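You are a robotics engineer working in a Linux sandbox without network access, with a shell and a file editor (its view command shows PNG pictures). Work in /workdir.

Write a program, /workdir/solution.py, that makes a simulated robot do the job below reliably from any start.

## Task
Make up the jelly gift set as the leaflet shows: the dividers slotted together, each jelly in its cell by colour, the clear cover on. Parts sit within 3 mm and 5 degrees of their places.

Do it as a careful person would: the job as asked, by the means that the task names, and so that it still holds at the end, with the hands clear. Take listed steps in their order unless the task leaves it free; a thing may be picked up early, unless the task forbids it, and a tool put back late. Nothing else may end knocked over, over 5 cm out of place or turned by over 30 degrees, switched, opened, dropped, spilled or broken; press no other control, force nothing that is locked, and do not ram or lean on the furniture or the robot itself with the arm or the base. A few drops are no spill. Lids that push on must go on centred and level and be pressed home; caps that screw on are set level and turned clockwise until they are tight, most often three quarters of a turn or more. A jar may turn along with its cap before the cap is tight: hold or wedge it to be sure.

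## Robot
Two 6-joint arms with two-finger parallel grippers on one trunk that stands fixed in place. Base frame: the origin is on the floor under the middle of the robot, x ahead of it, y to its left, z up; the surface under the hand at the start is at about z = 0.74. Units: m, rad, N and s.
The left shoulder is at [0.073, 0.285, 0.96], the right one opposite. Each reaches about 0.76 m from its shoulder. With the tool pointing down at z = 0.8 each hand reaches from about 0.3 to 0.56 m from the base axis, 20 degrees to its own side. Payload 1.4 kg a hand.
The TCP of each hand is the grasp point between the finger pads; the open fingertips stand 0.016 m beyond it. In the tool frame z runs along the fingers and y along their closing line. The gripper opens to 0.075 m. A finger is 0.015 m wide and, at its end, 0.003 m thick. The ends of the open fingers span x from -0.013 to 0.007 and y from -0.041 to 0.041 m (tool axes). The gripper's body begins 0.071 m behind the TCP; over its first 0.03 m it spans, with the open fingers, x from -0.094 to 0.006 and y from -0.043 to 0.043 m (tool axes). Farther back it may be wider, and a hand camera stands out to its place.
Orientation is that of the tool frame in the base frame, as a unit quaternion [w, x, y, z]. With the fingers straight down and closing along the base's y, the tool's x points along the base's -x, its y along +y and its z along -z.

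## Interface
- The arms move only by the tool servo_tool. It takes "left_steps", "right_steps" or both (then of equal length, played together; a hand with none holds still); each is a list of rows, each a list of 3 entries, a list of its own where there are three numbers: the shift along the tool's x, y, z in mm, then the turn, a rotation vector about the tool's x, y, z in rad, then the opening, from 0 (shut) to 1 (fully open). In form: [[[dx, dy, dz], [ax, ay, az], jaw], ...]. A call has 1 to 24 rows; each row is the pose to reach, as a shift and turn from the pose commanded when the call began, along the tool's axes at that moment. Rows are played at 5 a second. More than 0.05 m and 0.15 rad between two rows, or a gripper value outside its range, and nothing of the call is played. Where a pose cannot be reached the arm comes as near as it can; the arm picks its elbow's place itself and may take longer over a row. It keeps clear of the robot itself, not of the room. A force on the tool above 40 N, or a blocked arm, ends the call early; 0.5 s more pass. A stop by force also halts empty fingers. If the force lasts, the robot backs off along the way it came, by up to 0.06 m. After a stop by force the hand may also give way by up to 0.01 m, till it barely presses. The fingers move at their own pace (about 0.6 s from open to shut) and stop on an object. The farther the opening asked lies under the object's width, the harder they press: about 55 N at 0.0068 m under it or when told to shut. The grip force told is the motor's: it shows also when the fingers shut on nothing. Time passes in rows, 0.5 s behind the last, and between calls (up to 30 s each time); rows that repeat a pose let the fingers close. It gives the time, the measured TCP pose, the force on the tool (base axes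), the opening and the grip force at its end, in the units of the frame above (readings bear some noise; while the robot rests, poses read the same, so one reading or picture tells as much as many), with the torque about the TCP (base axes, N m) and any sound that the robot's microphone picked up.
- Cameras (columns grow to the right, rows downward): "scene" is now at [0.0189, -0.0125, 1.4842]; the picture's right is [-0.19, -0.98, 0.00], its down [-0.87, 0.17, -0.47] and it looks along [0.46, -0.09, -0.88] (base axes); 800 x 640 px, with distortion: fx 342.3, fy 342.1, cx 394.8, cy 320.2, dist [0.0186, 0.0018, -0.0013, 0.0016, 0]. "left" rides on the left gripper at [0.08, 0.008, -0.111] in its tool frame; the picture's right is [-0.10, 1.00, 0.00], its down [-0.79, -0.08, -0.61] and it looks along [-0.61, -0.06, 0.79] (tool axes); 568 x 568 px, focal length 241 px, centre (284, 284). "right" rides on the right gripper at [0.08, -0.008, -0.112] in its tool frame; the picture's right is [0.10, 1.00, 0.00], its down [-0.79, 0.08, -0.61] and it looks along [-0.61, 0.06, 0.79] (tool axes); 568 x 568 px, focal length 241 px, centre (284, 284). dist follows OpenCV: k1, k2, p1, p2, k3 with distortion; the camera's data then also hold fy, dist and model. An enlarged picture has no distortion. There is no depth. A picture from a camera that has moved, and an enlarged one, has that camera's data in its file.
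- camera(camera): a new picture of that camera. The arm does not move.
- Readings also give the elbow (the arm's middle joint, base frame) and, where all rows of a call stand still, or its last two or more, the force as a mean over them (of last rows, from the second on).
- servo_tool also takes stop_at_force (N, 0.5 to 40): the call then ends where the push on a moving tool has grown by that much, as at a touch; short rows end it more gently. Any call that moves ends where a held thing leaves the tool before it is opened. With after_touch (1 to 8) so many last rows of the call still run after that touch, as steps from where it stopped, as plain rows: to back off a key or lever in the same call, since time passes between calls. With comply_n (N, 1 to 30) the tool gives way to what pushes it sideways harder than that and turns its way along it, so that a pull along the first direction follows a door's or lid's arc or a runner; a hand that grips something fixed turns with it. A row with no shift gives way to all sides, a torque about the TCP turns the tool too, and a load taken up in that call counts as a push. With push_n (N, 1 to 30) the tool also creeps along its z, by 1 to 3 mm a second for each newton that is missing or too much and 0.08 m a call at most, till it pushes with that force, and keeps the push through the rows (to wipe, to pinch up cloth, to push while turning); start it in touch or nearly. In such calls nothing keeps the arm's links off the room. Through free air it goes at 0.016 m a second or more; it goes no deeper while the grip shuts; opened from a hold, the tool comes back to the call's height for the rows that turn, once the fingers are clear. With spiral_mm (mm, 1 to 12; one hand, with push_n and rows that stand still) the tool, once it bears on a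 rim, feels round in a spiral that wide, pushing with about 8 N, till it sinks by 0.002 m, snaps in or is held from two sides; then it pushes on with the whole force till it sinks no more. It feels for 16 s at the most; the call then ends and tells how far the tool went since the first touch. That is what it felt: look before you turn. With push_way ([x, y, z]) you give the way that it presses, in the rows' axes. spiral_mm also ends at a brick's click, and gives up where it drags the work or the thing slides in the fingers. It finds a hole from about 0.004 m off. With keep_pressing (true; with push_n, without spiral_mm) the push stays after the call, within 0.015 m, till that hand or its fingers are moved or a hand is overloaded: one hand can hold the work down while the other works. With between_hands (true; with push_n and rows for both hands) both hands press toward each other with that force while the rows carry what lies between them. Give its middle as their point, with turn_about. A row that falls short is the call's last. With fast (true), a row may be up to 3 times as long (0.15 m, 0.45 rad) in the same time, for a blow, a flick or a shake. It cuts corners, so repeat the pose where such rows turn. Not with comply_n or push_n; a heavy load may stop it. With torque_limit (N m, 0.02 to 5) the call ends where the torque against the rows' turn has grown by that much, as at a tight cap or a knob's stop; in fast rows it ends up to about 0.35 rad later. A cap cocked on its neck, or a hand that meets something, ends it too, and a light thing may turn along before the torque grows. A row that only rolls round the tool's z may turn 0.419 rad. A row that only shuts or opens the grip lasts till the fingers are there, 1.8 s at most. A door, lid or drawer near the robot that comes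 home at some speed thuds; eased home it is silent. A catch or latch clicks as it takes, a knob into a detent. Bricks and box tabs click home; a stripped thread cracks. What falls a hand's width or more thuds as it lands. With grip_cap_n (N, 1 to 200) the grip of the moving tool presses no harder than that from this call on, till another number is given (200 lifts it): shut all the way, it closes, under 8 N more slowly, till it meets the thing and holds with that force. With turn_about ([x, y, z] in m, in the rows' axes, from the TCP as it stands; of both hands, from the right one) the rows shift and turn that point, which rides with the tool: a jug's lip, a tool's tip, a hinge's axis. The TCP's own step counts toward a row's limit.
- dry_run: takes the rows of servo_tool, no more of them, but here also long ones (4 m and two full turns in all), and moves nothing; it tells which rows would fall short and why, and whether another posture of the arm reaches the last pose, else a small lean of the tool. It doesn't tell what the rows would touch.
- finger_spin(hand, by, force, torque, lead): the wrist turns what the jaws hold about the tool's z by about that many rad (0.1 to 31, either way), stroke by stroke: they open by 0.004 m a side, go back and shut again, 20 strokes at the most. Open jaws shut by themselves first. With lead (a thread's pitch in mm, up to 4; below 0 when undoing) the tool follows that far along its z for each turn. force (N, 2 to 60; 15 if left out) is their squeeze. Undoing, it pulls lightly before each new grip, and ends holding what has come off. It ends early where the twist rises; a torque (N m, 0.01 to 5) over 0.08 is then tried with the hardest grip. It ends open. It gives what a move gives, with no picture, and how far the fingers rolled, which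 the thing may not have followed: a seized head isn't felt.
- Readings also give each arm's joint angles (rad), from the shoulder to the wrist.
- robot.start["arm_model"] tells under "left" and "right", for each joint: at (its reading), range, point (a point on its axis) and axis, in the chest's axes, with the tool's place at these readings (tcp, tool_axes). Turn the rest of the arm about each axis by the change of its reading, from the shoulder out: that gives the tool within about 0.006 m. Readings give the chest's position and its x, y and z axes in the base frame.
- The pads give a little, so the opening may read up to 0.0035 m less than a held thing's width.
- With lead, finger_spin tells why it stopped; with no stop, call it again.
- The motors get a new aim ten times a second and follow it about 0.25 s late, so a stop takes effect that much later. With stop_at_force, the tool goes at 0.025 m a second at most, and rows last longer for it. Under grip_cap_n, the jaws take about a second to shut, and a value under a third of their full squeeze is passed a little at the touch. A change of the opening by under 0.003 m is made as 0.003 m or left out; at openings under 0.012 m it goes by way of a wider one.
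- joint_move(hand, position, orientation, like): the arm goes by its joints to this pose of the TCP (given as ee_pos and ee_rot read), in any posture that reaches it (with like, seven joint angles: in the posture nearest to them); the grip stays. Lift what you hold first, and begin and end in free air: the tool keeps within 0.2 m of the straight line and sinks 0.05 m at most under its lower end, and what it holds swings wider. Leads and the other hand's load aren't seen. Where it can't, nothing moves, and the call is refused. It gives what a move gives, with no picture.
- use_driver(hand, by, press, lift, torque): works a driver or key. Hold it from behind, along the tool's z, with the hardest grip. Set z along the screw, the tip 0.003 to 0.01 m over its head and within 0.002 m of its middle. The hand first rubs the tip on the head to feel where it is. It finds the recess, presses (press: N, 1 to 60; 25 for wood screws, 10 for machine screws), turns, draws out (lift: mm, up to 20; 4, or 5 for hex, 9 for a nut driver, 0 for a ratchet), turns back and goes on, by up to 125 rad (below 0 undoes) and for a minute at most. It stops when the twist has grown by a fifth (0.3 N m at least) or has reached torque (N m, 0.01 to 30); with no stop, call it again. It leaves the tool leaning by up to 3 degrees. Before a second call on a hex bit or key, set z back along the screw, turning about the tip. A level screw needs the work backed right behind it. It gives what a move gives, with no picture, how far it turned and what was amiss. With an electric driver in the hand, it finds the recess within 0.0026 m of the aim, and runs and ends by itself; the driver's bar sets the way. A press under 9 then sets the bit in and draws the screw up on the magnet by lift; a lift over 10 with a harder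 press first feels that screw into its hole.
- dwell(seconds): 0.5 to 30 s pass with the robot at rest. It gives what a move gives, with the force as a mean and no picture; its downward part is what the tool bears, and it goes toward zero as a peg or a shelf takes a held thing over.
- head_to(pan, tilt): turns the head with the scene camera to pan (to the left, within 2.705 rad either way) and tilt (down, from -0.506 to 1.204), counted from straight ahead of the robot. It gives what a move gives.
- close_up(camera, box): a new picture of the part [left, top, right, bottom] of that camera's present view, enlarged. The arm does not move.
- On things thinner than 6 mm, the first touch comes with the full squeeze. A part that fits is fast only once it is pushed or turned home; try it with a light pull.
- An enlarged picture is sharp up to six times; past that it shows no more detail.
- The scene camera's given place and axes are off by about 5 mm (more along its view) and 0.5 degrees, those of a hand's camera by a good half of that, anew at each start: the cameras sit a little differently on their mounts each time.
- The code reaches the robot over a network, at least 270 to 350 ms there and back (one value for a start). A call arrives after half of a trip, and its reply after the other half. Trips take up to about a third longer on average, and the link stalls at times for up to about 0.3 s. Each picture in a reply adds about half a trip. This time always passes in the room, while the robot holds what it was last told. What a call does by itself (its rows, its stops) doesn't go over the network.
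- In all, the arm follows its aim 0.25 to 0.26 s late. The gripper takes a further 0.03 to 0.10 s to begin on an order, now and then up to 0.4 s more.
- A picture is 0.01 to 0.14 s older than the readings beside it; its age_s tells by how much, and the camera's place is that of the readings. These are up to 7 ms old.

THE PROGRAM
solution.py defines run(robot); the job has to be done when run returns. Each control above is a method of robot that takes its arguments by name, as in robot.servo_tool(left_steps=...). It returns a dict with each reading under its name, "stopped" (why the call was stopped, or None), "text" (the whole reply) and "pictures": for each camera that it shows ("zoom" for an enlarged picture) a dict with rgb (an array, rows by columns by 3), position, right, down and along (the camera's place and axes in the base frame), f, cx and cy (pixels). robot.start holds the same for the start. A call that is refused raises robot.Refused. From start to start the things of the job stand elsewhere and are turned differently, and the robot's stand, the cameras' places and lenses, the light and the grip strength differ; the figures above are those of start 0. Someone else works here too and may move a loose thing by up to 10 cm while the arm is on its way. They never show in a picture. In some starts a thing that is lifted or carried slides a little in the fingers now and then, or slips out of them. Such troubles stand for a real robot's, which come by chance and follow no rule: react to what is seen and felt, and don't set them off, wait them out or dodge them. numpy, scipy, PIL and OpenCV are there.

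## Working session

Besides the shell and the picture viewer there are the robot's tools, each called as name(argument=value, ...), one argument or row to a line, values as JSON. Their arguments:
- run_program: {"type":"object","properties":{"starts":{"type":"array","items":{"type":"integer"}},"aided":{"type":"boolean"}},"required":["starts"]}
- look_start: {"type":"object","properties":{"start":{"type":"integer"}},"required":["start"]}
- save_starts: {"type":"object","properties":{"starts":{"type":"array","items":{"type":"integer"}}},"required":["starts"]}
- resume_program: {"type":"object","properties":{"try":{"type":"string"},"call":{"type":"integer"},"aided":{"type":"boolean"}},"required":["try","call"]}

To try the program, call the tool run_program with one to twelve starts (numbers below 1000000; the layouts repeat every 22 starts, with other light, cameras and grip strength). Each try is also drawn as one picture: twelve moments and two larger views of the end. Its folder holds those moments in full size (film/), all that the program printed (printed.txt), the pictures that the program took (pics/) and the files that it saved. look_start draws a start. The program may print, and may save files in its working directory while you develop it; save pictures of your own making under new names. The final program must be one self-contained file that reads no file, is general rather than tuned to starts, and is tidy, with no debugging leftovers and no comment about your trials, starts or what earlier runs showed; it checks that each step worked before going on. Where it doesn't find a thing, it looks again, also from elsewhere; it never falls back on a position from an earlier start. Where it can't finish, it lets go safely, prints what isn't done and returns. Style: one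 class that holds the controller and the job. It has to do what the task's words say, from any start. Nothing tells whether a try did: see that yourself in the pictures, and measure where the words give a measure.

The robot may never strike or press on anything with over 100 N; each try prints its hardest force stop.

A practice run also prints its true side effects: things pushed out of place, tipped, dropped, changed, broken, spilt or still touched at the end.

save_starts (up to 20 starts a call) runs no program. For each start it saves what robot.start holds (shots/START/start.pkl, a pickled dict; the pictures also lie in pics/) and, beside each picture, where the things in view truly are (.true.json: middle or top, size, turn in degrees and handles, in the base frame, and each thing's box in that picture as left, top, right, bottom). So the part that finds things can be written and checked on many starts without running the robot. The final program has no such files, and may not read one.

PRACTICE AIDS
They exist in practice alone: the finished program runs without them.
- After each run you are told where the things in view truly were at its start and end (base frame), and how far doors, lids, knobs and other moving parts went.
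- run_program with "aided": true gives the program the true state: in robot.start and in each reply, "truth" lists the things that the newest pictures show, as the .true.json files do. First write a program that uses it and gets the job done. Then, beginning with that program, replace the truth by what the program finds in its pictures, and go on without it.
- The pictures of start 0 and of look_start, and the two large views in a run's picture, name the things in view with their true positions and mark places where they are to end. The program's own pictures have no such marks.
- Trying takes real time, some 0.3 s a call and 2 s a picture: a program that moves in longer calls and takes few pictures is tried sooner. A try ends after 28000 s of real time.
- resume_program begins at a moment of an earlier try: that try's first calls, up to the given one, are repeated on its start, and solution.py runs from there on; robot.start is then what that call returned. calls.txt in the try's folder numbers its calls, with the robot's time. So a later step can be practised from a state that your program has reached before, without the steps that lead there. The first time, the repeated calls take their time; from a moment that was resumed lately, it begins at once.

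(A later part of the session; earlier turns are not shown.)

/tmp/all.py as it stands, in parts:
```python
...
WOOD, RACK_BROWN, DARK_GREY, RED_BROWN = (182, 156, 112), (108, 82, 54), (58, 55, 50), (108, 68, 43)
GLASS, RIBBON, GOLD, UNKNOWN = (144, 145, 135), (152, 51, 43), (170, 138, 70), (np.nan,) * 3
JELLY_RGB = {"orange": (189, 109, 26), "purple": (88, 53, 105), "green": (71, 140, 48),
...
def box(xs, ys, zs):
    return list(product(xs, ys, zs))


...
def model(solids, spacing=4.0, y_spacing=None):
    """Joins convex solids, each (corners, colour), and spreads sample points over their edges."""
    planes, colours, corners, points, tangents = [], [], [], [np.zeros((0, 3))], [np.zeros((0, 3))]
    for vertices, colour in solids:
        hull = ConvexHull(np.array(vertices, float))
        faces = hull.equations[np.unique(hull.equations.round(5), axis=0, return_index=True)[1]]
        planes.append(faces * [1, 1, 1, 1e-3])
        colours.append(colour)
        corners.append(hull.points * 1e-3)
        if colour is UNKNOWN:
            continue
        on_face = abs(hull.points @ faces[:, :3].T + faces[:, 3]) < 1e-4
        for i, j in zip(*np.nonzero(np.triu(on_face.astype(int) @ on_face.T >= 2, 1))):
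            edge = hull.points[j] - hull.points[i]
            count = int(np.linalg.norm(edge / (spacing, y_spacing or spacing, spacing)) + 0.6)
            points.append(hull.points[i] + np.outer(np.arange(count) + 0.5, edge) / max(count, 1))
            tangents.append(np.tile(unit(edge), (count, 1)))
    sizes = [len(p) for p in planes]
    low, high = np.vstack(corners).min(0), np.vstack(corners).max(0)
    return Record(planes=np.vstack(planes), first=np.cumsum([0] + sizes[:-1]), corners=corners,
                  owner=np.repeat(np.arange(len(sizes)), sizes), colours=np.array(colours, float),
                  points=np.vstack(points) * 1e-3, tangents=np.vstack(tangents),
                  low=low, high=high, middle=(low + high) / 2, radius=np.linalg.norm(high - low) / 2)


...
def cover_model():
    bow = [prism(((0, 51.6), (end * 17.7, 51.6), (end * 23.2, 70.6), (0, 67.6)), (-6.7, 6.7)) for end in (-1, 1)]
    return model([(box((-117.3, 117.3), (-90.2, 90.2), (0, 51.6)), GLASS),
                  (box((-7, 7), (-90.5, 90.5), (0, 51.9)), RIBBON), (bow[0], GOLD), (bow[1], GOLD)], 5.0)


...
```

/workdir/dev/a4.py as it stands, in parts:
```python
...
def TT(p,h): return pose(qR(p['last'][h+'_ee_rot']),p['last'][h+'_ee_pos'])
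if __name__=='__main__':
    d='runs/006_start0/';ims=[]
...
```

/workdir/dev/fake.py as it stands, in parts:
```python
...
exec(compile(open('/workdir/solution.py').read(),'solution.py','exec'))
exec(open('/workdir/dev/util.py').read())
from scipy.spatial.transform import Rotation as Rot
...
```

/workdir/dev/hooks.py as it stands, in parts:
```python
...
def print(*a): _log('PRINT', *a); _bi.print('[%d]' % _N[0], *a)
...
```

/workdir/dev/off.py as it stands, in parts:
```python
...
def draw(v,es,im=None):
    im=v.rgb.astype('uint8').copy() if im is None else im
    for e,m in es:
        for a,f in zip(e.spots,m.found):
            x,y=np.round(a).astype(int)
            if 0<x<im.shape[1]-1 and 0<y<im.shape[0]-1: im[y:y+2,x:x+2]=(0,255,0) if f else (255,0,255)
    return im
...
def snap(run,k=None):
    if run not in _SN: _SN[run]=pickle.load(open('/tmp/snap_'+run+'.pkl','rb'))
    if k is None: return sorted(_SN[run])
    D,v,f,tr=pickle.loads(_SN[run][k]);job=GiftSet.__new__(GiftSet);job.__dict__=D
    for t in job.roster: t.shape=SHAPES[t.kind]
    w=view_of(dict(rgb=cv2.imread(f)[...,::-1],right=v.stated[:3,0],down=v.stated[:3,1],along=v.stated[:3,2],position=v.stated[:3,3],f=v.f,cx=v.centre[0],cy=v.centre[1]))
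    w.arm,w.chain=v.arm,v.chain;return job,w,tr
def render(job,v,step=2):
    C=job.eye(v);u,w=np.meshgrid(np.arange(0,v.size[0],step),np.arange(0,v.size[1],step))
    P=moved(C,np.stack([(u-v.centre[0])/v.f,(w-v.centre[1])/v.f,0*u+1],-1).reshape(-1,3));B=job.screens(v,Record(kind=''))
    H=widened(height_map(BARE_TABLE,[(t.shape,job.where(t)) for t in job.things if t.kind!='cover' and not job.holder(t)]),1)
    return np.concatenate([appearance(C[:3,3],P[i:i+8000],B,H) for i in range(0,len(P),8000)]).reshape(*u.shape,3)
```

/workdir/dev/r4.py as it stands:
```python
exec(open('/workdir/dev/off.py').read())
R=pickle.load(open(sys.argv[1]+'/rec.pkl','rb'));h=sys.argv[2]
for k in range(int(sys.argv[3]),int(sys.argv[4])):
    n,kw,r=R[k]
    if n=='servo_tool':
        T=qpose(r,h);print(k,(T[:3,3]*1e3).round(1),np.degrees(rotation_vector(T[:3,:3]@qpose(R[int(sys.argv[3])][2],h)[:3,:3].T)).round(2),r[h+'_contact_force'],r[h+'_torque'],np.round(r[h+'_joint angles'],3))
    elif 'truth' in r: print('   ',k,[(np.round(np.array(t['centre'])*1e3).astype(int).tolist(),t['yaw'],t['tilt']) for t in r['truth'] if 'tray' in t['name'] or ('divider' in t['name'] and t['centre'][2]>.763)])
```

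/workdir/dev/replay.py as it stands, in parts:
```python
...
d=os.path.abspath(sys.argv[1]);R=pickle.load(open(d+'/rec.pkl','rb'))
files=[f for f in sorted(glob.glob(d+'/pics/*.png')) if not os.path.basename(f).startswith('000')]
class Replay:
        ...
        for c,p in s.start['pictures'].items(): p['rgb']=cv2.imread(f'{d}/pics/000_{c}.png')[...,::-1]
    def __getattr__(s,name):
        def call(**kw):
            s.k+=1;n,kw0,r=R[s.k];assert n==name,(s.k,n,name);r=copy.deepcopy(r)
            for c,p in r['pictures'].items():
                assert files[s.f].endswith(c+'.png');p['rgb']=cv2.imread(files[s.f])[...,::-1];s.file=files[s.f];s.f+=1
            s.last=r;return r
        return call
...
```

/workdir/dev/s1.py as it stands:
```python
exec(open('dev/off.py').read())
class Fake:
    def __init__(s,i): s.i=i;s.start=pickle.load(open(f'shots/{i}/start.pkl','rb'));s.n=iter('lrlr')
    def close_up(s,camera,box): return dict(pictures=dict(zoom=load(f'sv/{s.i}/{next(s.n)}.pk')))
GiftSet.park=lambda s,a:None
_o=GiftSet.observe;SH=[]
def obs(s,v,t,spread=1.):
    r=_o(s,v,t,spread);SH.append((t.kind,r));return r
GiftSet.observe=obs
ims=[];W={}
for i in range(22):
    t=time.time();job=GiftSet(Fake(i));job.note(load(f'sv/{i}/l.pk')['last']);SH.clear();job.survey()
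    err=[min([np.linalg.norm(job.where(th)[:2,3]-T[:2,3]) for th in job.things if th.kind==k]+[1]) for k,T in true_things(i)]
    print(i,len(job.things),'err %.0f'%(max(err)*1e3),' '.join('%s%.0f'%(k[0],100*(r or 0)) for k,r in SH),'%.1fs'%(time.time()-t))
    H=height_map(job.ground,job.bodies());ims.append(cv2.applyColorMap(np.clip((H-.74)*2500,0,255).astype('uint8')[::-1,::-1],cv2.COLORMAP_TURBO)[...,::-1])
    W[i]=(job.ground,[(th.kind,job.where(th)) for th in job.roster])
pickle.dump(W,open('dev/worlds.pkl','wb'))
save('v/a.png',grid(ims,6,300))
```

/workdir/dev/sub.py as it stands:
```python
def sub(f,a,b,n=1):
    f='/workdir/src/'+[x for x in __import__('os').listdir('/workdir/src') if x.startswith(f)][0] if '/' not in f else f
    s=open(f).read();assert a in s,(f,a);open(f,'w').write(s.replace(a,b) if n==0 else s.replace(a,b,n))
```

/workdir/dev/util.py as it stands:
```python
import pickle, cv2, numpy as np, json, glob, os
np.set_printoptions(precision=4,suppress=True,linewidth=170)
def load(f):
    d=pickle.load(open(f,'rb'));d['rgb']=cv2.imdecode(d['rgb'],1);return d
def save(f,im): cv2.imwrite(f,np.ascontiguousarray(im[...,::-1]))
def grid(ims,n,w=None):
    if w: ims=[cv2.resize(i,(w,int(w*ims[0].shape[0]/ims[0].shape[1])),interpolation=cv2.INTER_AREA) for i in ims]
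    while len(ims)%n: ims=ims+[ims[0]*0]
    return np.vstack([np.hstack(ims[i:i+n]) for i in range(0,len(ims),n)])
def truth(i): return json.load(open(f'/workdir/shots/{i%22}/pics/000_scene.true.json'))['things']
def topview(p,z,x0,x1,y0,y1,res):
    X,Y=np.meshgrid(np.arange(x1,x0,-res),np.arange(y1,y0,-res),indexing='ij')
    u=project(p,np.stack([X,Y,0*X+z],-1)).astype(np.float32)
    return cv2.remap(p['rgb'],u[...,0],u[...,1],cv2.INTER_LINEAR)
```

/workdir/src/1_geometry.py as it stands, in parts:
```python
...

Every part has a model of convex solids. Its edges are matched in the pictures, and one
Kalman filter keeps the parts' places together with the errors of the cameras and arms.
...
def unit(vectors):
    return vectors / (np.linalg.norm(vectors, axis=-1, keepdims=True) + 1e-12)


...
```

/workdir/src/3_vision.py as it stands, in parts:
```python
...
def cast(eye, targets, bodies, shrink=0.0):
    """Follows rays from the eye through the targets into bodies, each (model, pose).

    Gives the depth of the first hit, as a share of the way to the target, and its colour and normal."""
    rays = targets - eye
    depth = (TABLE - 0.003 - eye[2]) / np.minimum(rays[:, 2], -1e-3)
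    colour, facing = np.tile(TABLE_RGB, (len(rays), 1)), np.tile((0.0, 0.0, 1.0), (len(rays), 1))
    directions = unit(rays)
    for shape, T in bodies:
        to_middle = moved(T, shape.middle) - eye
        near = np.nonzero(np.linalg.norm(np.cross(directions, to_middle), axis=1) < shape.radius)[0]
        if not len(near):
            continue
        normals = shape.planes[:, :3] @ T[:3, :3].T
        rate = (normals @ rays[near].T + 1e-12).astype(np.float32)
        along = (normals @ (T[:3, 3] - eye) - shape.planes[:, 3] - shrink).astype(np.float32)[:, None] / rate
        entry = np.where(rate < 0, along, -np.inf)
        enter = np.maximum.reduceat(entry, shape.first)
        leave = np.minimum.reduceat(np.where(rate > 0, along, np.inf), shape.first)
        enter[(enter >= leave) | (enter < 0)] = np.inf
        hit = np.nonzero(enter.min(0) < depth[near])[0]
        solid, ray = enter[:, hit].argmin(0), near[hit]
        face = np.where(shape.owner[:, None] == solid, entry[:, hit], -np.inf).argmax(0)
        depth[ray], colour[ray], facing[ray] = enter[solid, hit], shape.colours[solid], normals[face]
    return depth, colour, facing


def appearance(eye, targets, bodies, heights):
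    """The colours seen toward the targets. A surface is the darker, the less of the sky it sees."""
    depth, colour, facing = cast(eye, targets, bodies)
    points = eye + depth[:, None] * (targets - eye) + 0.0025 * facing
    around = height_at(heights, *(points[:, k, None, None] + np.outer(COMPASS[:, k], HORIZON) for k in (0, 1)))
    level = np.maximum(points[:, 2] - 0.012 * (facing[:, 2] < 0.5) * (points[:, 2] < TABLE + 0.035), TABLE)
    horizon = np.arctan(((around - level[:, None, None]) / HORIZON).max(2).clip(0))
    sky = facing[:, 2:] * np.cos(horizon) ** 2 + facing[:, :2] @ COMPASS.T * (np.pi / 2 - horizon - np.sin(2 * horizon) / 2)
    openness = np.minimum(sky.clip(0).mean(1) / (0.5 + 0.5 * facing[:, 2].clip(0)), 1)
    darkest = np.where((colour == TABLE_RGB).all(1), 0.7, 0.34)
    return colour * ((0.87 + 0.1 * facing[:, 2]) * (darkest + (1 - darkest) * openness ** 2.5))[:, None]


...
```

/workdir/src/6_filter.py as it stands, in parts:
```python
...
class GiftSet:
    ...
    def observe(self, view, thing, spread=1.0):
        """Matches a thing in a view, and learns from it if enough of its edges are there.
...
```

View /workdir/runs/014_start0/film.png

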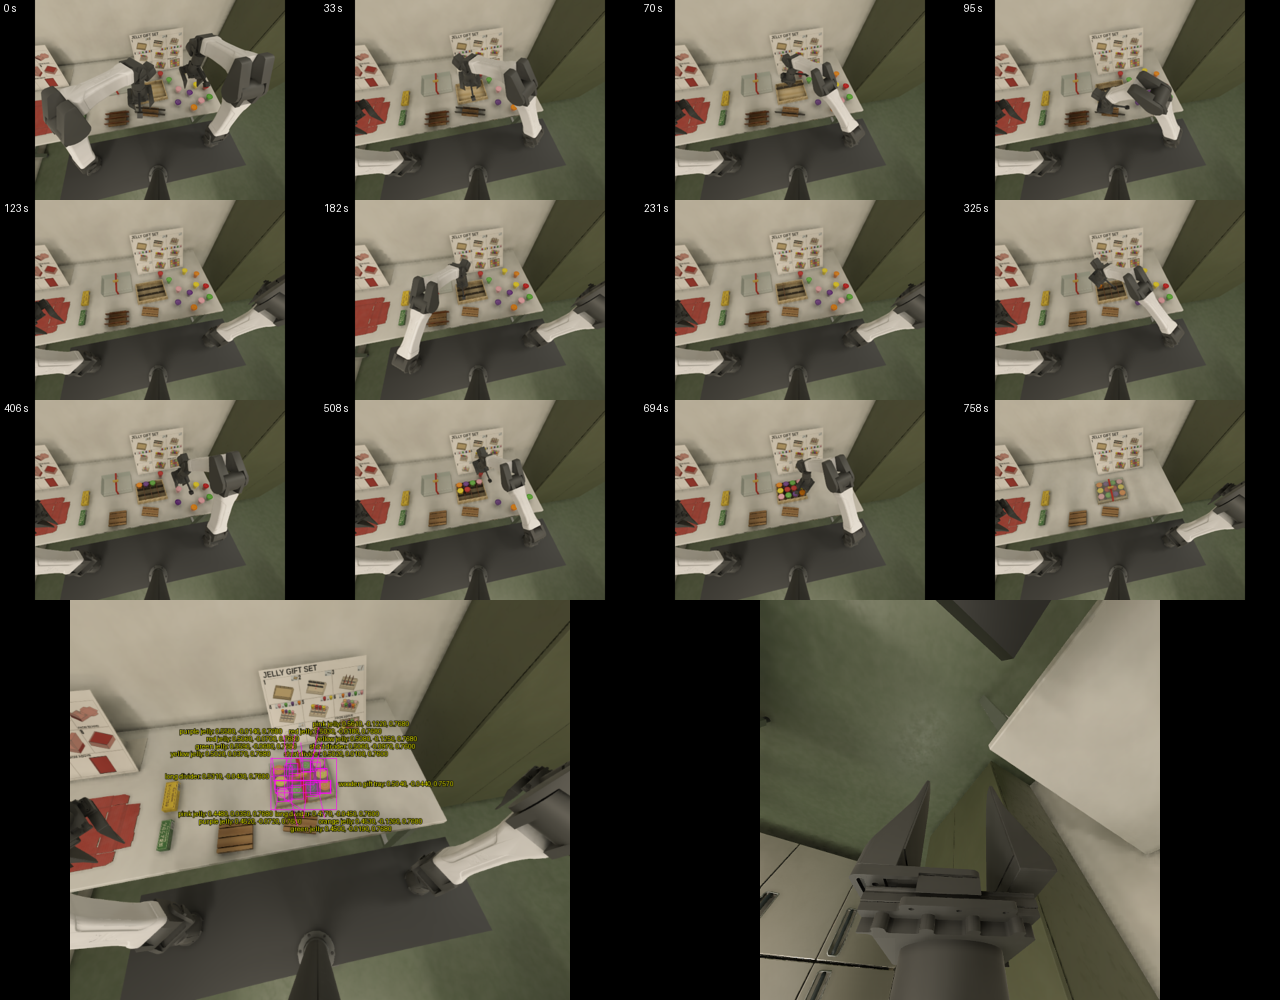

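```bash
cd /workdir && cp -r src /workdir/dev/src_014 && cut -c1-170 runs/014_start13/log.txt | sed -n '22,135p' | grep -v "^.\{10\} *servo.*w\(17\|14\|75\)"
```

```text
 20   55s   miss (0.6 1.7)
 21   57s    servo r 1 (0.0 0.0 0.0) F(1 -1 2) w6.6 
 22   57s    see r tr*76 gr66 pi87 re94
 23   62s    servo r 14 (70.4 47.6 -27.2) F(2 2 0) w6.6 
 24   64s    servo r 1 (0.0 0.0 0.0) F(2 0 -0) w18.6 
 25   66s    servo r 7 (-12.4 -1.1 -37.4) F(2 0 -0) w18.6 
 26   66s    see r tr75 lora86 lo76
 26   66s   FIT  
 26   66s WAY long right cost 1.9 tilt 45 from (450 -68 775) to (624 -76 746) 
 27   74s    servo r 21 (66.6 56.5 -23.5) F(-1 -0 -1) w18.6 
 28   74s    see r tr58 lora95 lo96 lo59
 29   78s    servo r 13 (27.4 3.4 28.9) F(-0 -0 2) w18.6 
 30   78s    see r tr67 lora100 lo88 lo55
 30   78s   miss (2.0 1.4)
 31   80s    servo r 1 (0.0 0.0 0.0) F(-0 0 1) w2.2 
 32   80s    see r tr65 lora98 lo88 lo*53
 33   82s    servo r 5 (-30.7 -2.2 -30.5) F(-1 0 -1) w2.2 
 34   87s    servo r 19 (-38.5 -162.7 40.9) F(-5 -1 0) w2.2 
 35   87s    see r tr75 lo82 lo*85
 36   90s    servo r 8 (9.7 0.3 8.7) F(1 0 -0) w2.2 
 37   90s    see r tr75 lo81 lo*91
 37   90s   miss (0.3 1.8) h32.3 inhand (2.0 0.0 -0.4)(0.1 -0.2 0.1) est-true (-0.3 -0.3 -0.7) tilt 0.3/0
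 38   92s    servo r 5 (6.7 0.5 7.3) F(-1 -0 1) w2.2 
 39   92s    see r tr75 lo71 lo*90
 39   92s   miss (1.3 4.7) h24.9 inhand (2.0 0.0 -0.4)(0.1 -0.2 0.1) est-true (-0.1 -0.2 -1.0) tilt 0.5/0
 40   95s    servo r 4 (-17.3 -1.6 -14.7) F(0 0 -1) w2.2 
 41   96s    servo r 3 (0.5 0.5 -0.8) F(4 1 -1) w2.2 
 42   96s    see r tr77 lo84 lo*91
 43   99s    servo r 7 (8.6 -0.2 8.7) F(-0 0 1) w2.2 
 44   99s    see r tr74 lo76 lo*91
 44   99s   miss (0.4 2.1) h32.8 inhand (2.0 0.0 -0.3)(0.1 -0.2 0.1) est-true (-0.7 -0.1 -0.1) tilt 0.1/0
 45  102s    servo r 5 (7.3 0.4 7.5) F(-2 0 2) w2.2 
 46  102s    see r tr73 lo65 lo*91
 46  102s   miss (1.2 4.5) h24.6 inhand (2.0 0.0 -0.3)(0.1 -0.2 0.1) est-true (0.1 -0.2 -0.3) tilt 0.4/0
 47  104s    servo r 4 (-17.0 -1.4 -15.3) F(3 2 0) w2.2 
 48  106s    servo r 3 (0.4 0.5 -0.7) F(5 1 0) w2.2 
 49  106s    see r tr78 lo90 lo*89
 50  108s    servo r 7 (8.2 0.1 9.2) F(1 0 0) w2.2 
 51  108s    see r tr76 lo86 lo*93
 51  108s   miss (2.2 3.6) h34.0 inhand (2.0 0.0 -0.3)(0.1 -0.2 0.1) est-true (-0.1 -0.1 -0.8) tilt 0.2/0
 52  112s    servo r 7 (2.0 1.5 1.1) F(-1 0 -1) w2.2 
 53  112s    see r tr74 lo76 lo*91
 53  112s   miss (1.4 1.9) h29.7 inhand (2.0 0.0 -0.3)(0.1 -0.2 0.1) est-true (0.3 0.1 -0.2) tilt 0.4/0
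 54  114s    servo r 7 (-1.6 0.5 0.5) F(0 0 0) w2.2 
 55  114s    see r tr73 lo72 lo*93
 55  114s   miss (1.4 0.9) h31.4 inhand (2.0 0.0 -0.2)(0.1 -0.2 0.1) est-true (0.2 0.1 -0.4) tilt 0.2/0
 56  118s    servo r 7 (0.9 -0.4 -0.5) F(-3 -1 1) w2.2 
 57  118s    see r tr75 lo81 lo*93
 57  118s   miss (1.3 1.0) h31.4 inhand (2.0 0.0 -0.2)(0.1 -0.2 0.1) est-true (0.8 -0.5 -0.4) tilt 0.2/0
 58  120s    servo r 5 (7.8 -0.5 6.5) F(-0 -1 1) w2.2 
 59  120s    see r tr76 lo82 lo*89
 59  120s   miss (1.0 3.9) h23.9 inhand (2.0 0.0 -0.2)(0.2 -0.2 0.1) est-true (-0.0 0.1 -0.8) tilt 0.5/1
 60  122s    servo r 4 (-18.0 -1.7 -16.0) F(1 -1 -0) w2.2 
 61  124s    servo r 3 (0.1 -0.1 -0.5) F(-3 -1 -0) w2.2 
 62  124s    see r tr77 lo92 lo*89
 63  127s    servo r 7 (9.0 0.4 9.2) F(2 -0 -1) w2.2 
 64  127s    see r tr75 lo84 lo*93
 64  127s   miss (1.1 0.8) h31.4 inhand (2.0 0.0 -0.2)(0.2 -0.2 0.1) est-true (0.2 0.4 -0.4) tilt 0.2/0
 65  130s    servo r 7 (-0.5 0.9 0.7) F(0 -0 0) w2.2 
 66  130s    see r tr75 lo74 lo*92
 66  130s   miss (1.0 1.4) h32.0 inhand (2.0 0.0 -0.2)(0.2 -0.2 0.1) est-true (0.2 0.4 -0.7) tilt 0.1/0
 67  133s    servo r 5 (7.1 0.5 7.3) F(-4 -1 1) w2.2 
 68  133s    see r tr75 lo72 lo*90
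 68  133s   miss (0.6 2.8) h23.2 inhand (2.0 0.0 -0.2)(0.2 -0.1 0.1) est-true (-0.3 0.0 -0.5) tilt 0.3/0
 69  136s    servo r 8 (15.2 0.5 16.6) F(-1 -0 2) w2.2 
 70  136s    see r tr69 lo28 lo*44
 70  136s   miss (0.2 0.6) h-0.7 inhand (2.0 0.0 -0.2)(0.2 -0.1 0.1) est-true (-0.3 -0.3 -0.3) tilt 0.3/0
 73  140s    see r tr77 lo87 lo'46
 73  140s   FIT lo 0.24(0.1 0.4 0.0)1.2 est-true (-0.3 0.1 0.0) tilt 1.2/0
 73  140s WAY long right cost 1.3 tilt 30 from (418 -52 777) to (578 -54 746) 
 75  146s    see r tr50 lora100 lo58 lo'83
 77  151s    see r tr47 lora100 lo67 lo'81
 77  151s   miss (0.7 0.6)
 78  153s    servo r 1 (0.0 0.0 0.0) F(1 -0 2) w2.2 
 79  153s    see r tr45 lora98 lo*65 lo'83
 80  155s    servo r 5 (-21.5 -1.4 -36.4) F(0 0 -2) w2.2 
 81  160s    servo r 18 (-47.9 -147.5 28.8) F(4 1 0) w2.2 
 82  160s    see r tr82 lora97 lo*90 lo'83
 83  163s    servo r 8 (7.0 -0.0 10.8) F(2 1 -0) w2.2 
 84  163s    see r tr85 lora95 lo*92 lo'88
 84  163s   miss (1.4 2.0) h32.6 inhand (0.9 -0.2 0.2)(0.0 0.1 0.1) est-true (1.3 -0.1 0.7) tilt 0.1/0
 85  166s    servo r 7 (0.0 0.5 0.9) F(1 -0 -0) w2.2 
 86  166s    see r tr81 lora95 lo*92 lo'78
 86  166s   miss (1.1 0.6) h30.9 inhand (0.9 -0.2 0.2)(0.0 0.1 0.2) est-true (1.3 0.1 0.0) tilt 0.2/0
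 87  169s    servo r 5 (4.7 0.7 9.0) F(2 0 2) w2.2 
 88  169s    see r tr82 lora94 lo*80 lo'84
 88  169s   miss (1.0 4.7) h24.5 inhand (0.9 -0.2 0.3)(-0.0 0.1 0.2) est-true (0.5 0.1 -0.3) tilt 0.6/1
 89  171s    servo r 4 (-13.5 -1.9 -19.6) F(2 0 0) w2.2 
 90  172s    servo r 3 (0.0 0.6 -0.2) F(-3 -1 -0) w2.2 
 91  172s    see r tr82 lora95 lo*91 lo'80
 92  176s    servo r 7 (6.0 0.7 11.5) F(0 -1 1) w2.2 
 93  176s    see r tr84 lora95 lo*88 lo'83
 93  176s   miss (1.3 1.4) h32.1 inhand (1.0 -0.2 0.3)(-0.1 0.1 0.2) est-true (0.7 0.2 0.3) tilt 0.1/0
 94  179s    servo r 7 (-0.0 0.1 1.0) F(-2 -1 1) w2.2 
 95  179s    see r tr85 lora95 lo*92 lo'83
 95  179s   miss (0.7 1.4) h32.1 inhand (1.0 -0.2 0.3)(-0.1 0.1 0.2) est-true (0.1 0.1 0.3) tilt 0.1/0
 96  181s    servo r 5 (4.3 0.7 8.8) F(1 -0 2) w2.2 
 97  181s    see r tr83 lora94 lo*74 lo'82
 97  181s   miss (1.6 5.2) h24.5 inhand (1.1 -0.2 0.3)(-0.1 0.1 0.2) est-true (0.5 0.4 -0.3) tilt 0.8/2
 98  184s    servo r 4 (-14.3 -2.3 -19.0) F(4 2 0) w2.2 
 99  185s    servo r 3 (0.9 0.4 -0.6) F(-3 -1 -0) w2.2 
100  185s    see r tr84 lora95 lo*92 lo'84
101  188s    servo r 8 (6.5 0.5 11.6) F(-4 -1 0) w2.2 
102  188s    see r tr81 lora95 lo*82 lo'82
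102  188s   miss (0.7 1.5) h32.2 inhand (1.1 -0.2 0.4)(-0.1 0.1 0.2) est-true (0.9 0.3 -0.5) tilt 0.2/1
103  191s    servo r 5 (4.8 -0.3 8.4) F(-4 -1 2) w2.2 
104  191s    see r tr81 lora94 lo*78 lo'82
104  191s   miss (0.6 4.4) h24.7 inhand (1.1 -0.2 0.4)(-0.1 0.1 0.2) est-true (-0.0 0.3 0.1) tilt 0.2/1
105  194s    servo r 4 (-11.7 -1.0 -19.9) F(3 1 0) w2.2 
106  195s    servo r 3 (0.5 -0.0 0.0) F(4 0 -0) w2.2 
```

```bash
cd /workdir && cut -c1-170 runs/014_start13/log.txt | sed -n '152,200p' | grep -v "servo"; echo; grep -v servo runs/014_start3/log.txt | cut -c1-190 | awk '/WAY cover/{f=1} f' | tail -32; grep -h -e FIT runs/014_start0/log.txt runs/014_start3/log.txt | cut -c12-90
```

```text
121  218s SURVEY missing []
121  218s WAY long right cost 1.6 tilt 35 from (588 -53 774) to (582 -48 746) 
124  232s    see r tr78 lora93 lo'2 lo'79
125  232s    see s tr64 co59 lora96 lo'70 lo'88
127  236s    see r tr30 lora28 lo'6 lo'75
128  236s    see s tr2 co78 lora96 lo'8 lo'0
128  236s PRINT the long is not where it should be
133  248s SURVEY missing []
133  248s WAY long right cost 1.6 tilt 40 from (589 -56 774) to (585 -48 746) 
136  260s    see r tr51 lora93 lo'33 lo'72
137  260s    see s tr25 co72 lora96 lo'10 lo'63
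137  260s PRINT the long is not where it should be
142  270s SURVEY missing []
144  270s SURVEY missing []
144  270s END co 87.92(-244.1 -99.9 -6.3)0.1 sh 111.82(-332.2 46.4 2.2)0.1 sh 103.89(-304.0 68.8 2.3)0.1 sh 96.80(-275.6 91.4 2.1)0.1 lo 0.08(0.1 -0.1 0.2)0.1 lo 0.04(0.1

368  763s WAY cover left cost 2.2 tilt 45 from (597 324 809) to (534 -3 746) 
372  777s    see l co82 sh'67 lo'28 or'27 or'37 pu'9 pu'20 gr'14 gr'7 pi'39 pi'37 ye'35 ye'31 re'20 re'5
374  781s    see l co83 lo'41 or'27 pu'48 gr'28 pi'38 ye'11 ye'11 re'29 re'42
374  781s   miss (0.8 1.9)
376  783s    see l co*78 lo'45 or'26 or'20 pu'52 pu'56 gr'33 gr'58 pi'18 pi'34 ye'9 ye'2 re'21 re'36
379  790s    see l co*77
380  790s    see s tr71 co*48 lora97
382  794s    see l co*80
383  794s    see s tr81 co*65 lora97
383  794s   miss (2.3 1.9) h29.7 inhand (0.4 -0.2 1.4)(0.2 0.2 -0.1) 
385  798s    see l co*78
386  798s    see s tr79 co*66 lora97
386  798s   miss (1.7 1.0) h30.8 inhand (0.4 -0.2 1.4)(0.2 0.2 -0.1) 
388  802s    see l co*79
389  802s    see s tr72 co*67 lora97
389  802s   miss (1.5 0.9) h31.6 inhand (0.4 -0.3 1.4)(0.2 0.2 -0.1) 
391  807s    see l co*78
392  807s    see s tr78 co*63 lora97
392  807s   miss (1.6 0.8) h31.5 inhand (0.4 -0.2 1.4)(0.2 0.2 -0.1) 
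394  811s    see l co*79
395  811s    see s tr76 co*68 lora97
395  811s   miss (1.6 0.5) h31.0 inhand (0.4 -0.3 1.4)(0.2 0.2 -0.1) 
397  815s    see l co*74
398  815s    see s tr84 co*66 lora97
398  815s   miss (1.6 0.6) h21.0 inhand (0.4 -0.3 1.4)(0.2 0.2 -0.1) 
400  819s    see l co*76
401  819s    see s tr83 co*68 lora97
401  819s   miss (2.0 0.2) h0.2 inhand (0.4 -0.3 1.4)(0.2 0.2 -0.1) 
404  825s    see l co'74
404  825s   FIT co 0.10(-0.0 0.0 0.3)0.1 
408  834s SURVEY missing []
408  834s END co 0.49(0.6 -1.3 0.2)0.1 sh 0.20(-0.5 -0.4 -0.0)0.0 sh 0.18(0.3 -0.4 0.0)0.0 sh 0.19(-0.5 -0.2 0.1)0.0 lo 0.04(-0.0 0.1 -0.0)0.0 lo 0.13(0.4 -0.1 0.0)0.1 or 0.45(1.0 0.9 -0.2)0
 FIT lo 0.24(-0.0 0.6 0.3)1.1 est-true (-0.2 0.6 0.3) tilt 1.2/0
 FIT lo 0.21(-0.1 0.3 0.5)0.4 est-true (0.1 0.3 0.5) tilt 0.4/0
 FIT sh 0.08(-0.0 0.1 0.2)0.1 est-true (-0.1 0.2 0.2) tilt 0.1/0
 FIT sh 0.21(-0.2 -0.2 -0.6)0.9 est-true (0.2 0.8 -0.6) tilt 1.0/0
 FIT sh 0.20(-0.2 -0.1 0.6)1.0 est-true (1.0 -0.1 0.6) tilt 1.0/0
 FIT or 0.42(-0.2 1.2 0.2)0.3 est-true (-352.9 276.7 6.4) tilt 0.3/0
 FIT pu 0.31(-0.6 0.7 0.1)0.1 est-true (-201.9 211.3 6.3) tilt 0.0/0
 FIT gr 0.19(-0.5 -0.2 0.1)0.1 est-true (0.4 -0.3 0.1) tilt 0.1/0
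 FIT pi 0.12(-0.3 0.1 0.2)0.3 est-true (0.7 0.0 0.1) tilt 0.3/0
 FIT ye 0.32(0.8 0.5 0.1)0.2 est-true (-0.2 -0.5 0.1) tilt 0.2/0
 FIT re 0.37(1.1 0.2 0.1)0.3 est-true (0.1 0.2 0.1) tilt 0.2/0
 FIT re 0.37(-0.3 1.1 0.1)0.2 est-true (0.7 0.1 0.1) tilt 0.2/0
 FIT ye 0.31(0.4 0.8 0.1)0.2 est-true (0.3 -0.1 -0.0) tilt 0.2/0
 FIT pi 0.14(0.4 0.1 0.2)0.2 est-true (0.5 -1.0 0.2) tilt 0.2/0
 FIT gr 0.38(0.2 1.1 0.1)0.2 est-true (0.3 0.1 0.1) tilt 0.2/0
 FIT pu 0.19(0.0 0.5 0.2)0.3 est-true (1.0 -0.4 0.1) tilt 0.3/0
 FIT or 0.10(0.2 -0.2 0.2)0.2 est-true (0.2 -0.0 0.1) tilt 0.2/0
 FIT co 0.07(-0.2 0.0 -0.1)0.2 
 FIT lo 0.31(-0.1 0.9 0.1)0.6 est-true (0.2 0.9 0.1) tilt 0.6/0
 FIT lo 0.17(0.0 0.0 0.3)0.8 est-true (-1.2 0.0 0.3) tilt 0.8/0
 FIT sh 0.10(-0.0 0.0 -0.3)0.5 est-true (-1.0 0.4 -0.3) tilt 0.5/0
 FIT sh 0.11(-0.0 -0.0 -0.1)0.6 est-true (0.0 -0.0 -0.1) tilt 0.5/0
 FIT sh 0.30(-0.2 0.1 -0.9)0.8 est-true (-0.1 0.4 -0.8) tilt 0.7/0
 FIT or 0.40(0.7 0.9 0.2)0.1 est-true (0.3 0.8 0.0) tilt 0.2/0
 FIT pu 0.11(0.1 0.3 0.1)0.1 est-true (1.0 0.7 0.2) tilt 0.2/0
 FIT gr 0.33(-1.0 0.2 0.1)0.1 est-true (1.0 -0.3 0.1) tilt 0.1/0
 FIT pi 0.27(-0.8 0.1 0.2)0.2 est-true (1.2 -1.4 0.2) tilt 0.2/0
 FIT ye 0.26(-0.3 0.7 0.0)0.1 est-true (0.7 1.4 0.0) tilt 0.1/0
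 FIT re 0.15(0.3 0.4 0.0)0.1 est-true (0.3 0.9 0.0) tilt 0.1/0
 FIT re 0.47(-0.1 1.4 0.1)0.1 est-true (-0.1 -0.1 0.1) tilt 0.2/0
 FIT ye 0.45(0.0 1.4 0.1)0.1 est-true (0.1 -1.2 0.1) tilt 0.2/0
 FIT pi 0.22(-0.3 0.6 0.2)0.2 est-true (-0.3 1.2 0.0) tilt 0.3/0
 FIT gr 0.18(-0.2 0.5 0.1)0.1 est-true (-0.3 0.1 -0.1) tilt 0.3/0
 FIT pu 0.29(0.4 0.8 0.1)0.3 est-true (55.4 -106.7 0.3) tilt 0.4/0
 FIT or 0.86(-1.2 2.2 0.2)0.1 est-true (160.9 -105.2 0.4) tilt 0.1/0
 FIT or 0.37(-0.0 1.1 0.2)0.2 est-true (162.1 -106.3 0.4) tilt 0.4/0
 FIT co 0.10(-0.0 0.0 0.3)0.1 
```

```bash
cd /workdir && cat > dev/pics.py <<'E'
# pics.py run call call ... : pictures of these calls side by side
import sys;exec(open('/workdir/dev/util.py').read())
def files(d):
    R=pickle.load(open(d+'/rec.pkl','rb'));F=iter([f for f in sorted(glob.glob(d+'/pics/*.png')) if not os.path.basename(f).startswith('000')])
    F=iter(sorted(F,key=lambda f:int(os.path.basename(f).split('_')[0])))
    return {k:next(F) for k,(n,kw,r) in enumerate(R) if k and r['pictures']}
if __name__=='__main__':
    M=files('runs/'+sys.argv[1]);ims=[]
    for k in sys.argv[2:]:
        im=cv2.imread(M[int(k)])[...,::-1];o=np.zeros((520,560,3),'uint8');s=min(560/im.shape[1],520/im.shape[0]);im=cv2.resize(im,None,fx=s,fy=s,interpolation=cv2.INTER_AREA)[:520,:560];o[:im.shape[0],:im.shape[1]]=im
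        cv2.putText(o,k,(5,20),0,.7,(255,255,0),2);ims.append(o)
    save('v/a.png',grid(ims,min(3,len(ims))))
E
rm -f v/a.png; python3 dev/pics.py 014_start3 379 394 395 400 404 407; python3 dev/r4.py runs/014_start13 right 114 130 | cut -c1-120; sed -n '146,160p' runs/014_start13/log.txt | cut -c1-150
```

```text
114 [582.4 -53.8 799.2] [0. 0. 0.] [1.6, 0.1, 1.9] [0.13, -0.05, 0.02] [ 0.387  1.169  0.     0.759  0.817  1.208 -0.752
    115 [([606, -64, 757], 67.0, 0), ([582, -53, 784], -113.0, 1)]
116 [581.2 -53.8 797.5] [-0.31  0.19  0.11] [1.1, 0.8, -0.7] [0.04, 0.01, 0.02] [ 0.387  1.169  0.     0.766  0.813  1.2
117 [581.8 -54.5 838.3] [-0.3   0.24 -0.04] [1.9, 1.5, -0.5] [-0.02, 0.03, 0.01] [ 0.386  1.159  0.     0.625  0.967  1.
118 [ 234.3 -553.9  974.3] [  -3.64   32.43 -110.27] [1.8, -2.9, 0.2] [0.01, -0.05, 0.03] [-0.962  0.262  0.     1.543  
119 [ 155.3 -542.4  979.8] [  -1.32   38.48 -126.22] [0.8, -2.6, 1.2] [0.0, -0.02, 0.01] [-1.175  0.127  0.     1.691  1
    120 [([606, -64, 757], 67.0, 0), ([581, -54, 771], -113.0, 5)]
    121 [([606, -64, 757], 67.0, 0), ([581, -54, 771], -113.0, 5)]
122 [ 599.4 -162.9  838.5] [  1.57   1.99 -18.33] [6.3, 2.3, -0.6] [-0.01, 0.06, -0.03] [ 0.19   0.991  0.     0.953  0.
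123 [590.1 -56.5 813.1] [ 4.   -1.67 -3.82] [1.2, 0.4, 0.2] [0.0, 0.0, -0.02] [ 0.365  1.093  0.     0.883  0.691  1.178
    124 [([606, -64, 757], 67.0, 0), ([581, -54, 771], -113.0, 5)]
    125 [([606, -64, 757], 67.0, 0), ([581, -54, 771], -113.0, 5)]
126 [594.7 -54.8 785.3] [ 5.34 -2.71 -3.43] [-1.6, -0.4, 9.1] [0.04, 0.08, 0.03] [ 0.361  1.126  0.     0.937  0.578  1.
    127 [([612, -60, 757], 66.0, 0)]
    128 [([612, -60, 757], 66.0, 0)]
129 [596.5 -54.8 826.1] [ 5.11 -2.56 -3.49] [-1.2, -0.5, -1.5] [-0.03, -0.04, 0.0] [ 0.36   1.096  0.     0.833  0.717  
114  207s    servo r 5 (4.8 0.3 9.1) F(2 0 2) w2.2 
115  207s    see r tr82 lora94 lo*70 lo'82
115  207s   miss (0.6 4.2) h24.1 inhand (1.2 -0.2 0.4)(-0.1 0.2 0.2) est-true (0.4 -0.6 0.4) tilt 0.5/1
115  207s PRINT the long doesn't go in
116  209s    servo r 1 (0.0 0.0 0.0) F(1 1 -1) w14.4 
117  211s    servo r 5 (-21.3 0.2 -36.7) F(2 2 -0) w14.4 
118  216s    servo r 24 (442.8 143.8 -414.7) F(2 -3 0) w14.4 
119  218s    servo r 5 (63.8 -44.8 -12.6) F(1 -3 1) w14.4 
121  218s SURVEY missing []
121  218s WAY long right cost 1.6 tilt 35 from (588 -53 774) to (582 -48 746) 
122  229s    servo r 24 (111.7 572.7 139.2) F(6 2 -1) w17.2 
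123  232s    servo r 7 (-54.1 72.2 61.6) F(1 0 0) w17.2 
124  232s    see r tr78 lora93 lo'2 lo'79
125  232s    see s tr64 co59 lora96 lo'70 lo'88
126  236s    servo r 12 (25.5 0.7 30.7) F(-2 -0 9) w17.2 
```

View /workdir/v/a.png

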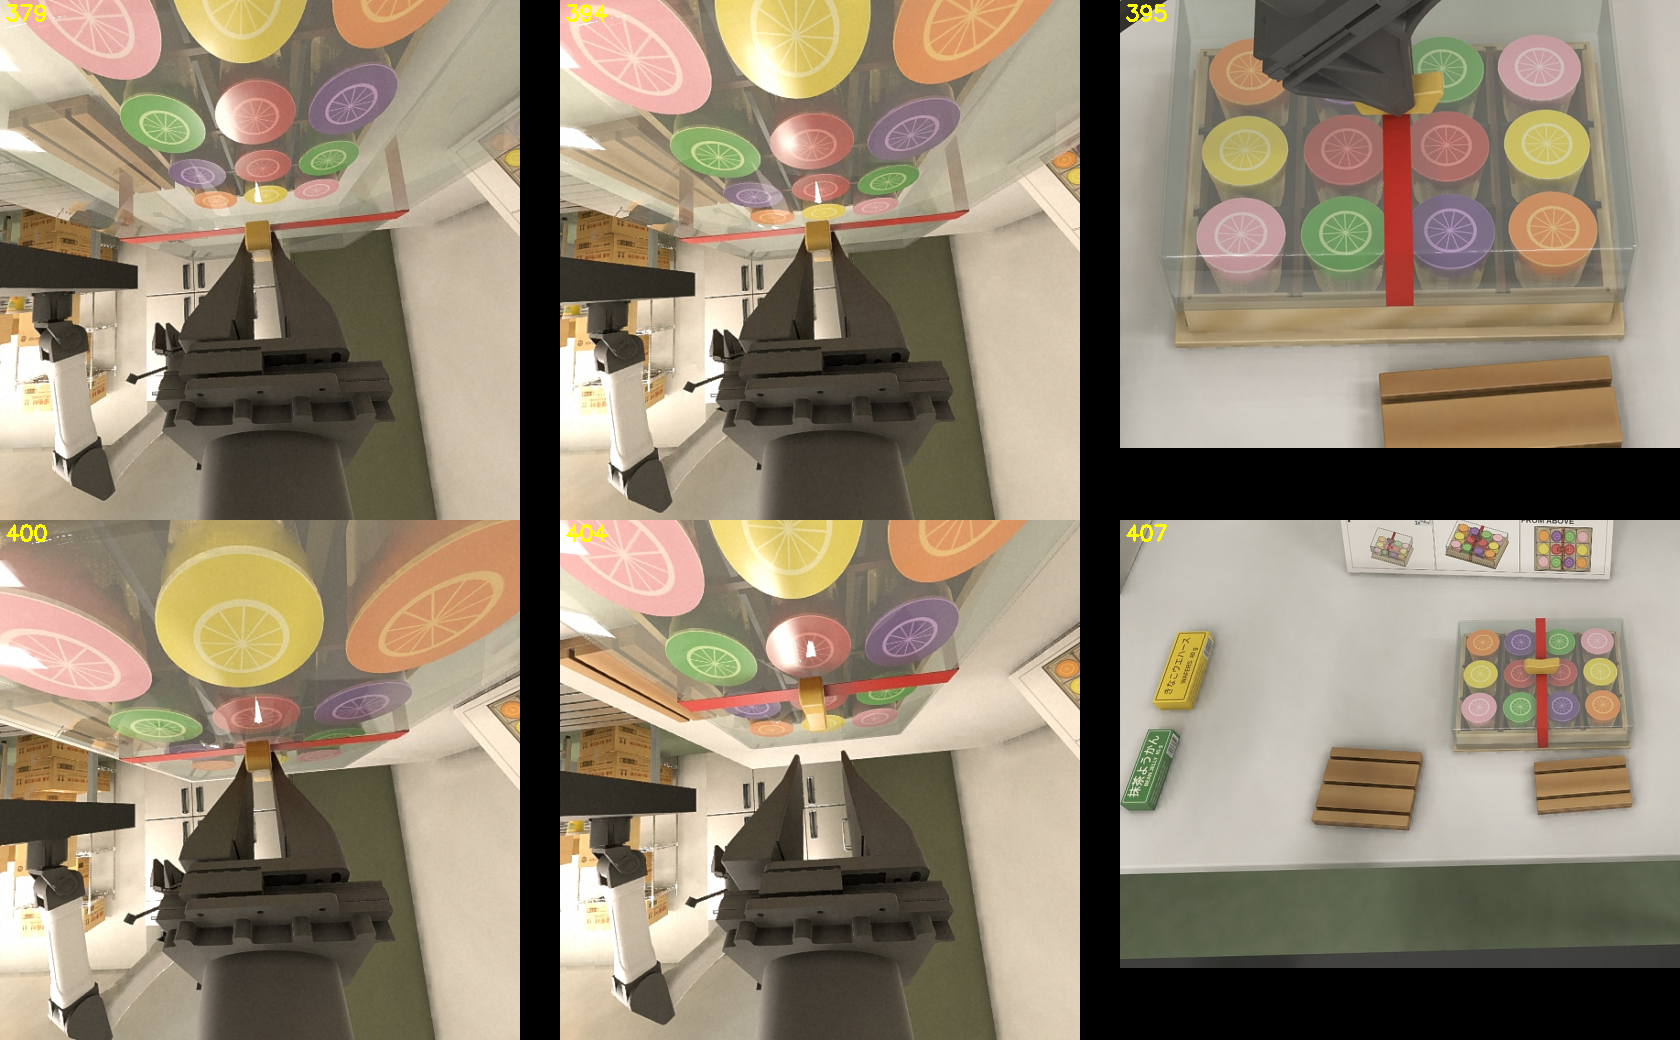

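```bash
cd /workdir && python3 - <<'E'
exec(open('/workdir/dev/sub.py').read())
sub('2','GLASS, RIBBON, GOLD, UNKNOWN = (144, 145, 135),','GLASS, RIBBON, GOLD, UNKNOWN = (110, 128, 124),')
sub('2','''    return model([(box((-117.3, 117.3), (-90.2, 90.2), (0, 51.6)), GLASS),
                  (box((-7, 7), (-90.5, 90.5), (0, 51.9)), RIBBON), (bow[0], GOLD), (bow[1], GOLD)], 5.0)''','''    ribbon = [box((-7, 7), (-90.5, 90.5), (51.6, 51.9))]
    ribbon += [box((-7, 7), (90.2 * end, 90.5 * end), (0, 51.6)) for end in (-1, 1)]
    return model([(box((-117.3, 117.3), (-90.2, 90.2), (0, 51.6)), GLASS),
                  *((piece, RIBBON) for piece in ribbon), *((piece, GOLD) for piece in bow)], 5.0)''')
sub('2','''colours=np.array(colours, float),
''','''colours=np.array(colours, float),
                  clear=np.array([colour is GLASS for colour in colours]),
''')
sub('3','''    Gives the depth of the first hit, as a share of the way to the target, and its colour and normal."""''','''    Gives the depth of the first hit, as a share of the way to the target, its colour and
    normal, and whether it lies behind glass."""''')
sub('3','''    directions = unit(rays)
''','''    directions, glass = unit(rays), np.full(len(rays), np.inf)
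''')
sub('3','''        hit = np.nonzero(''','''        glass[near] = np.minimum(glass[near], enter[shape.clear].min(0, initial=np.inf))
        enter[shape.clear] = np.inf
        hit = np.nonzero(''')
sub('3','return depth, colour, facing\n','return depth, colour, facing, glass < depth\n')
sub('3','depth, colour, facing = cast','depth, colour, facing, veiled = cast')
sub('3','''    return colour * ((0.87 + 0.1 * facing[:, 2]) * (darkest + (1 - darkest) * openness ** 2.5))[:, None]
''','''    colour *= ((0.87 + 0.1 * facing[:, 2]) * (darkest + (1 - darkest) * openness ** 2.5))[:, None]
    return colour + 0.32 * veiled[:, None] * (GLASS - colour)
''')
E
sed -i 's/^    def __getattr__(s,name):$/    def __getattr__(s,name):/' dev/replay.py; sed -i "s#files=\[f for f in sorted(glob.glob(d+'/pics/\*.png'))#files=[f for f in sorted(glob.glob(d+'/pics/*.png'),key=lambda f:int(os.path.basename(f).split('_')[0]))#" dev/replay.py
(python3 dev/replay.py runs/014_start3 | cut -c1-100 &  python3 dev/replay.py runs/014_start0 | cut -c1-100; wait)
cat > dev/v1.py <<'E'
exec(open('/workdir/dev/off.py').read())
ims=[];kinds=sys.argv[1].split(',')
for a in sys.argv[2:]:
    run,k=a.split(':');job,v,tr=snap(run,int(k));es=[];out=[]
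    for t in job.things:
        s=job.observe(v,t)
        if s is not None: out.append('%s%d'%(t.kind[:2],s*100));es+=[LAST[0]]*(t.kind in kinds)
    c=render(job,v,3);print(k,*out)
    ims+=[cv2.resize(draw(v,es),(568,500)),cv2.resize(np.nan_to_num(c).clip(0,255).astype('uint8'),(568,500))]
save('v/a.png',np.vstack([np.hstack(ims[0::2]),np.hstack(ims[1::2])]))
E
rm -f v/a.png; python3 dev/v1.py cover,tray 014_start3:372 014_start3:394 014_start3:395; python3 dev/s1.py | cut -c1-40 | tr '\n' ';'; python3 dev/v1.py cover,tray 014_start3:372 014_start3:394 014_start3:395 >/dev/null
```

```text
calls 408, 834 s, cpu 98 s; found 21; misfits co0.49 sh0.20 sh0.18 sh0.19 lo0.04 lo0.13 or0.45 or0.3
calls 415, 757 s, cpu 101 s; found 21; misfits co0.41 sh0.17 sh0.11 sh0.08 lo0.04 lo0.16 or0.11 or0.
372 tr63 co65 sh94 lo95 sh67 lo26 or27 or37 pu9 pu17 gr14 gr7 pi37 pi37 ye35 ye33 re20 re5
394 tr78 co57 lo92 lo25 lo40 or84 or51 pu93 pu92 gr94 gr99 pi93 pi88 ye81 ye93 re65 re74
395 tr81 co78 lo97 sh32 sh21 lo31 lo41 or80 pu75 gr89 gr91 pi73 pi77 ye94 ye91 re57 re80
0 21 err 16 t81 c85 s82 l86 s92 s85 s88 ;1 21 err 6 t77 c83 s66 l89 s94 s90 s91 l;2 21 err 7 t80 c87 s74 l89 s92 s88 s96 l;3 21 err 4 t76 c86 s76 l87 s95 s96 s95 l;4 21 err 9 t75 c87 s79 l90 s96 s97 s97 l;5 21 err 11 t79 c87 s84 l89 s92 s88 s96 ;6 21 err 8 t83 c88 s82 l79 s96 s92 s92 l;7 21 err 6 t81 c86 s85 l89 s92 s91 s91 l;8 21 err 7 t81 c85 s76 l91 s94 s88 s94 l;9 21 err 9 t74 c90 s60 l77 s97 s92 s94 l;10 21 err 8 t77 c87 s74 l92 s97 s93 s94 ;11 21 err 3 t86 c79 s78 l86 s86 s88 s90 ;12 21 err 12 t78 c91 s69 l87 s94 s94 s93;13 21 err 9 t72 c85 s75 l87 s98 s98 s98 ;14 21 err 6 t76 c87 s77 l93 s94 s87 s91 ;15 21 err 7 t73 c91 s69 l88 s95 s87 s93 ;16 21 err 6 t76 c87 s70 l84 s87 s87 s92 ;17 21 err 10 t68 c83 s83 l90 s95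 s91 s93;18 21 err 8 t77 c88 s62 l89 s98 s92 s93 ;19 21 err 5 t80 c84 s60 l81 s88 s83 s97 ;20 21 err 14 t76 c78 s68 l82 s91 s94 s95;21 21 err 14 t78 c76 s70 l89 s91 s91 s91;
```

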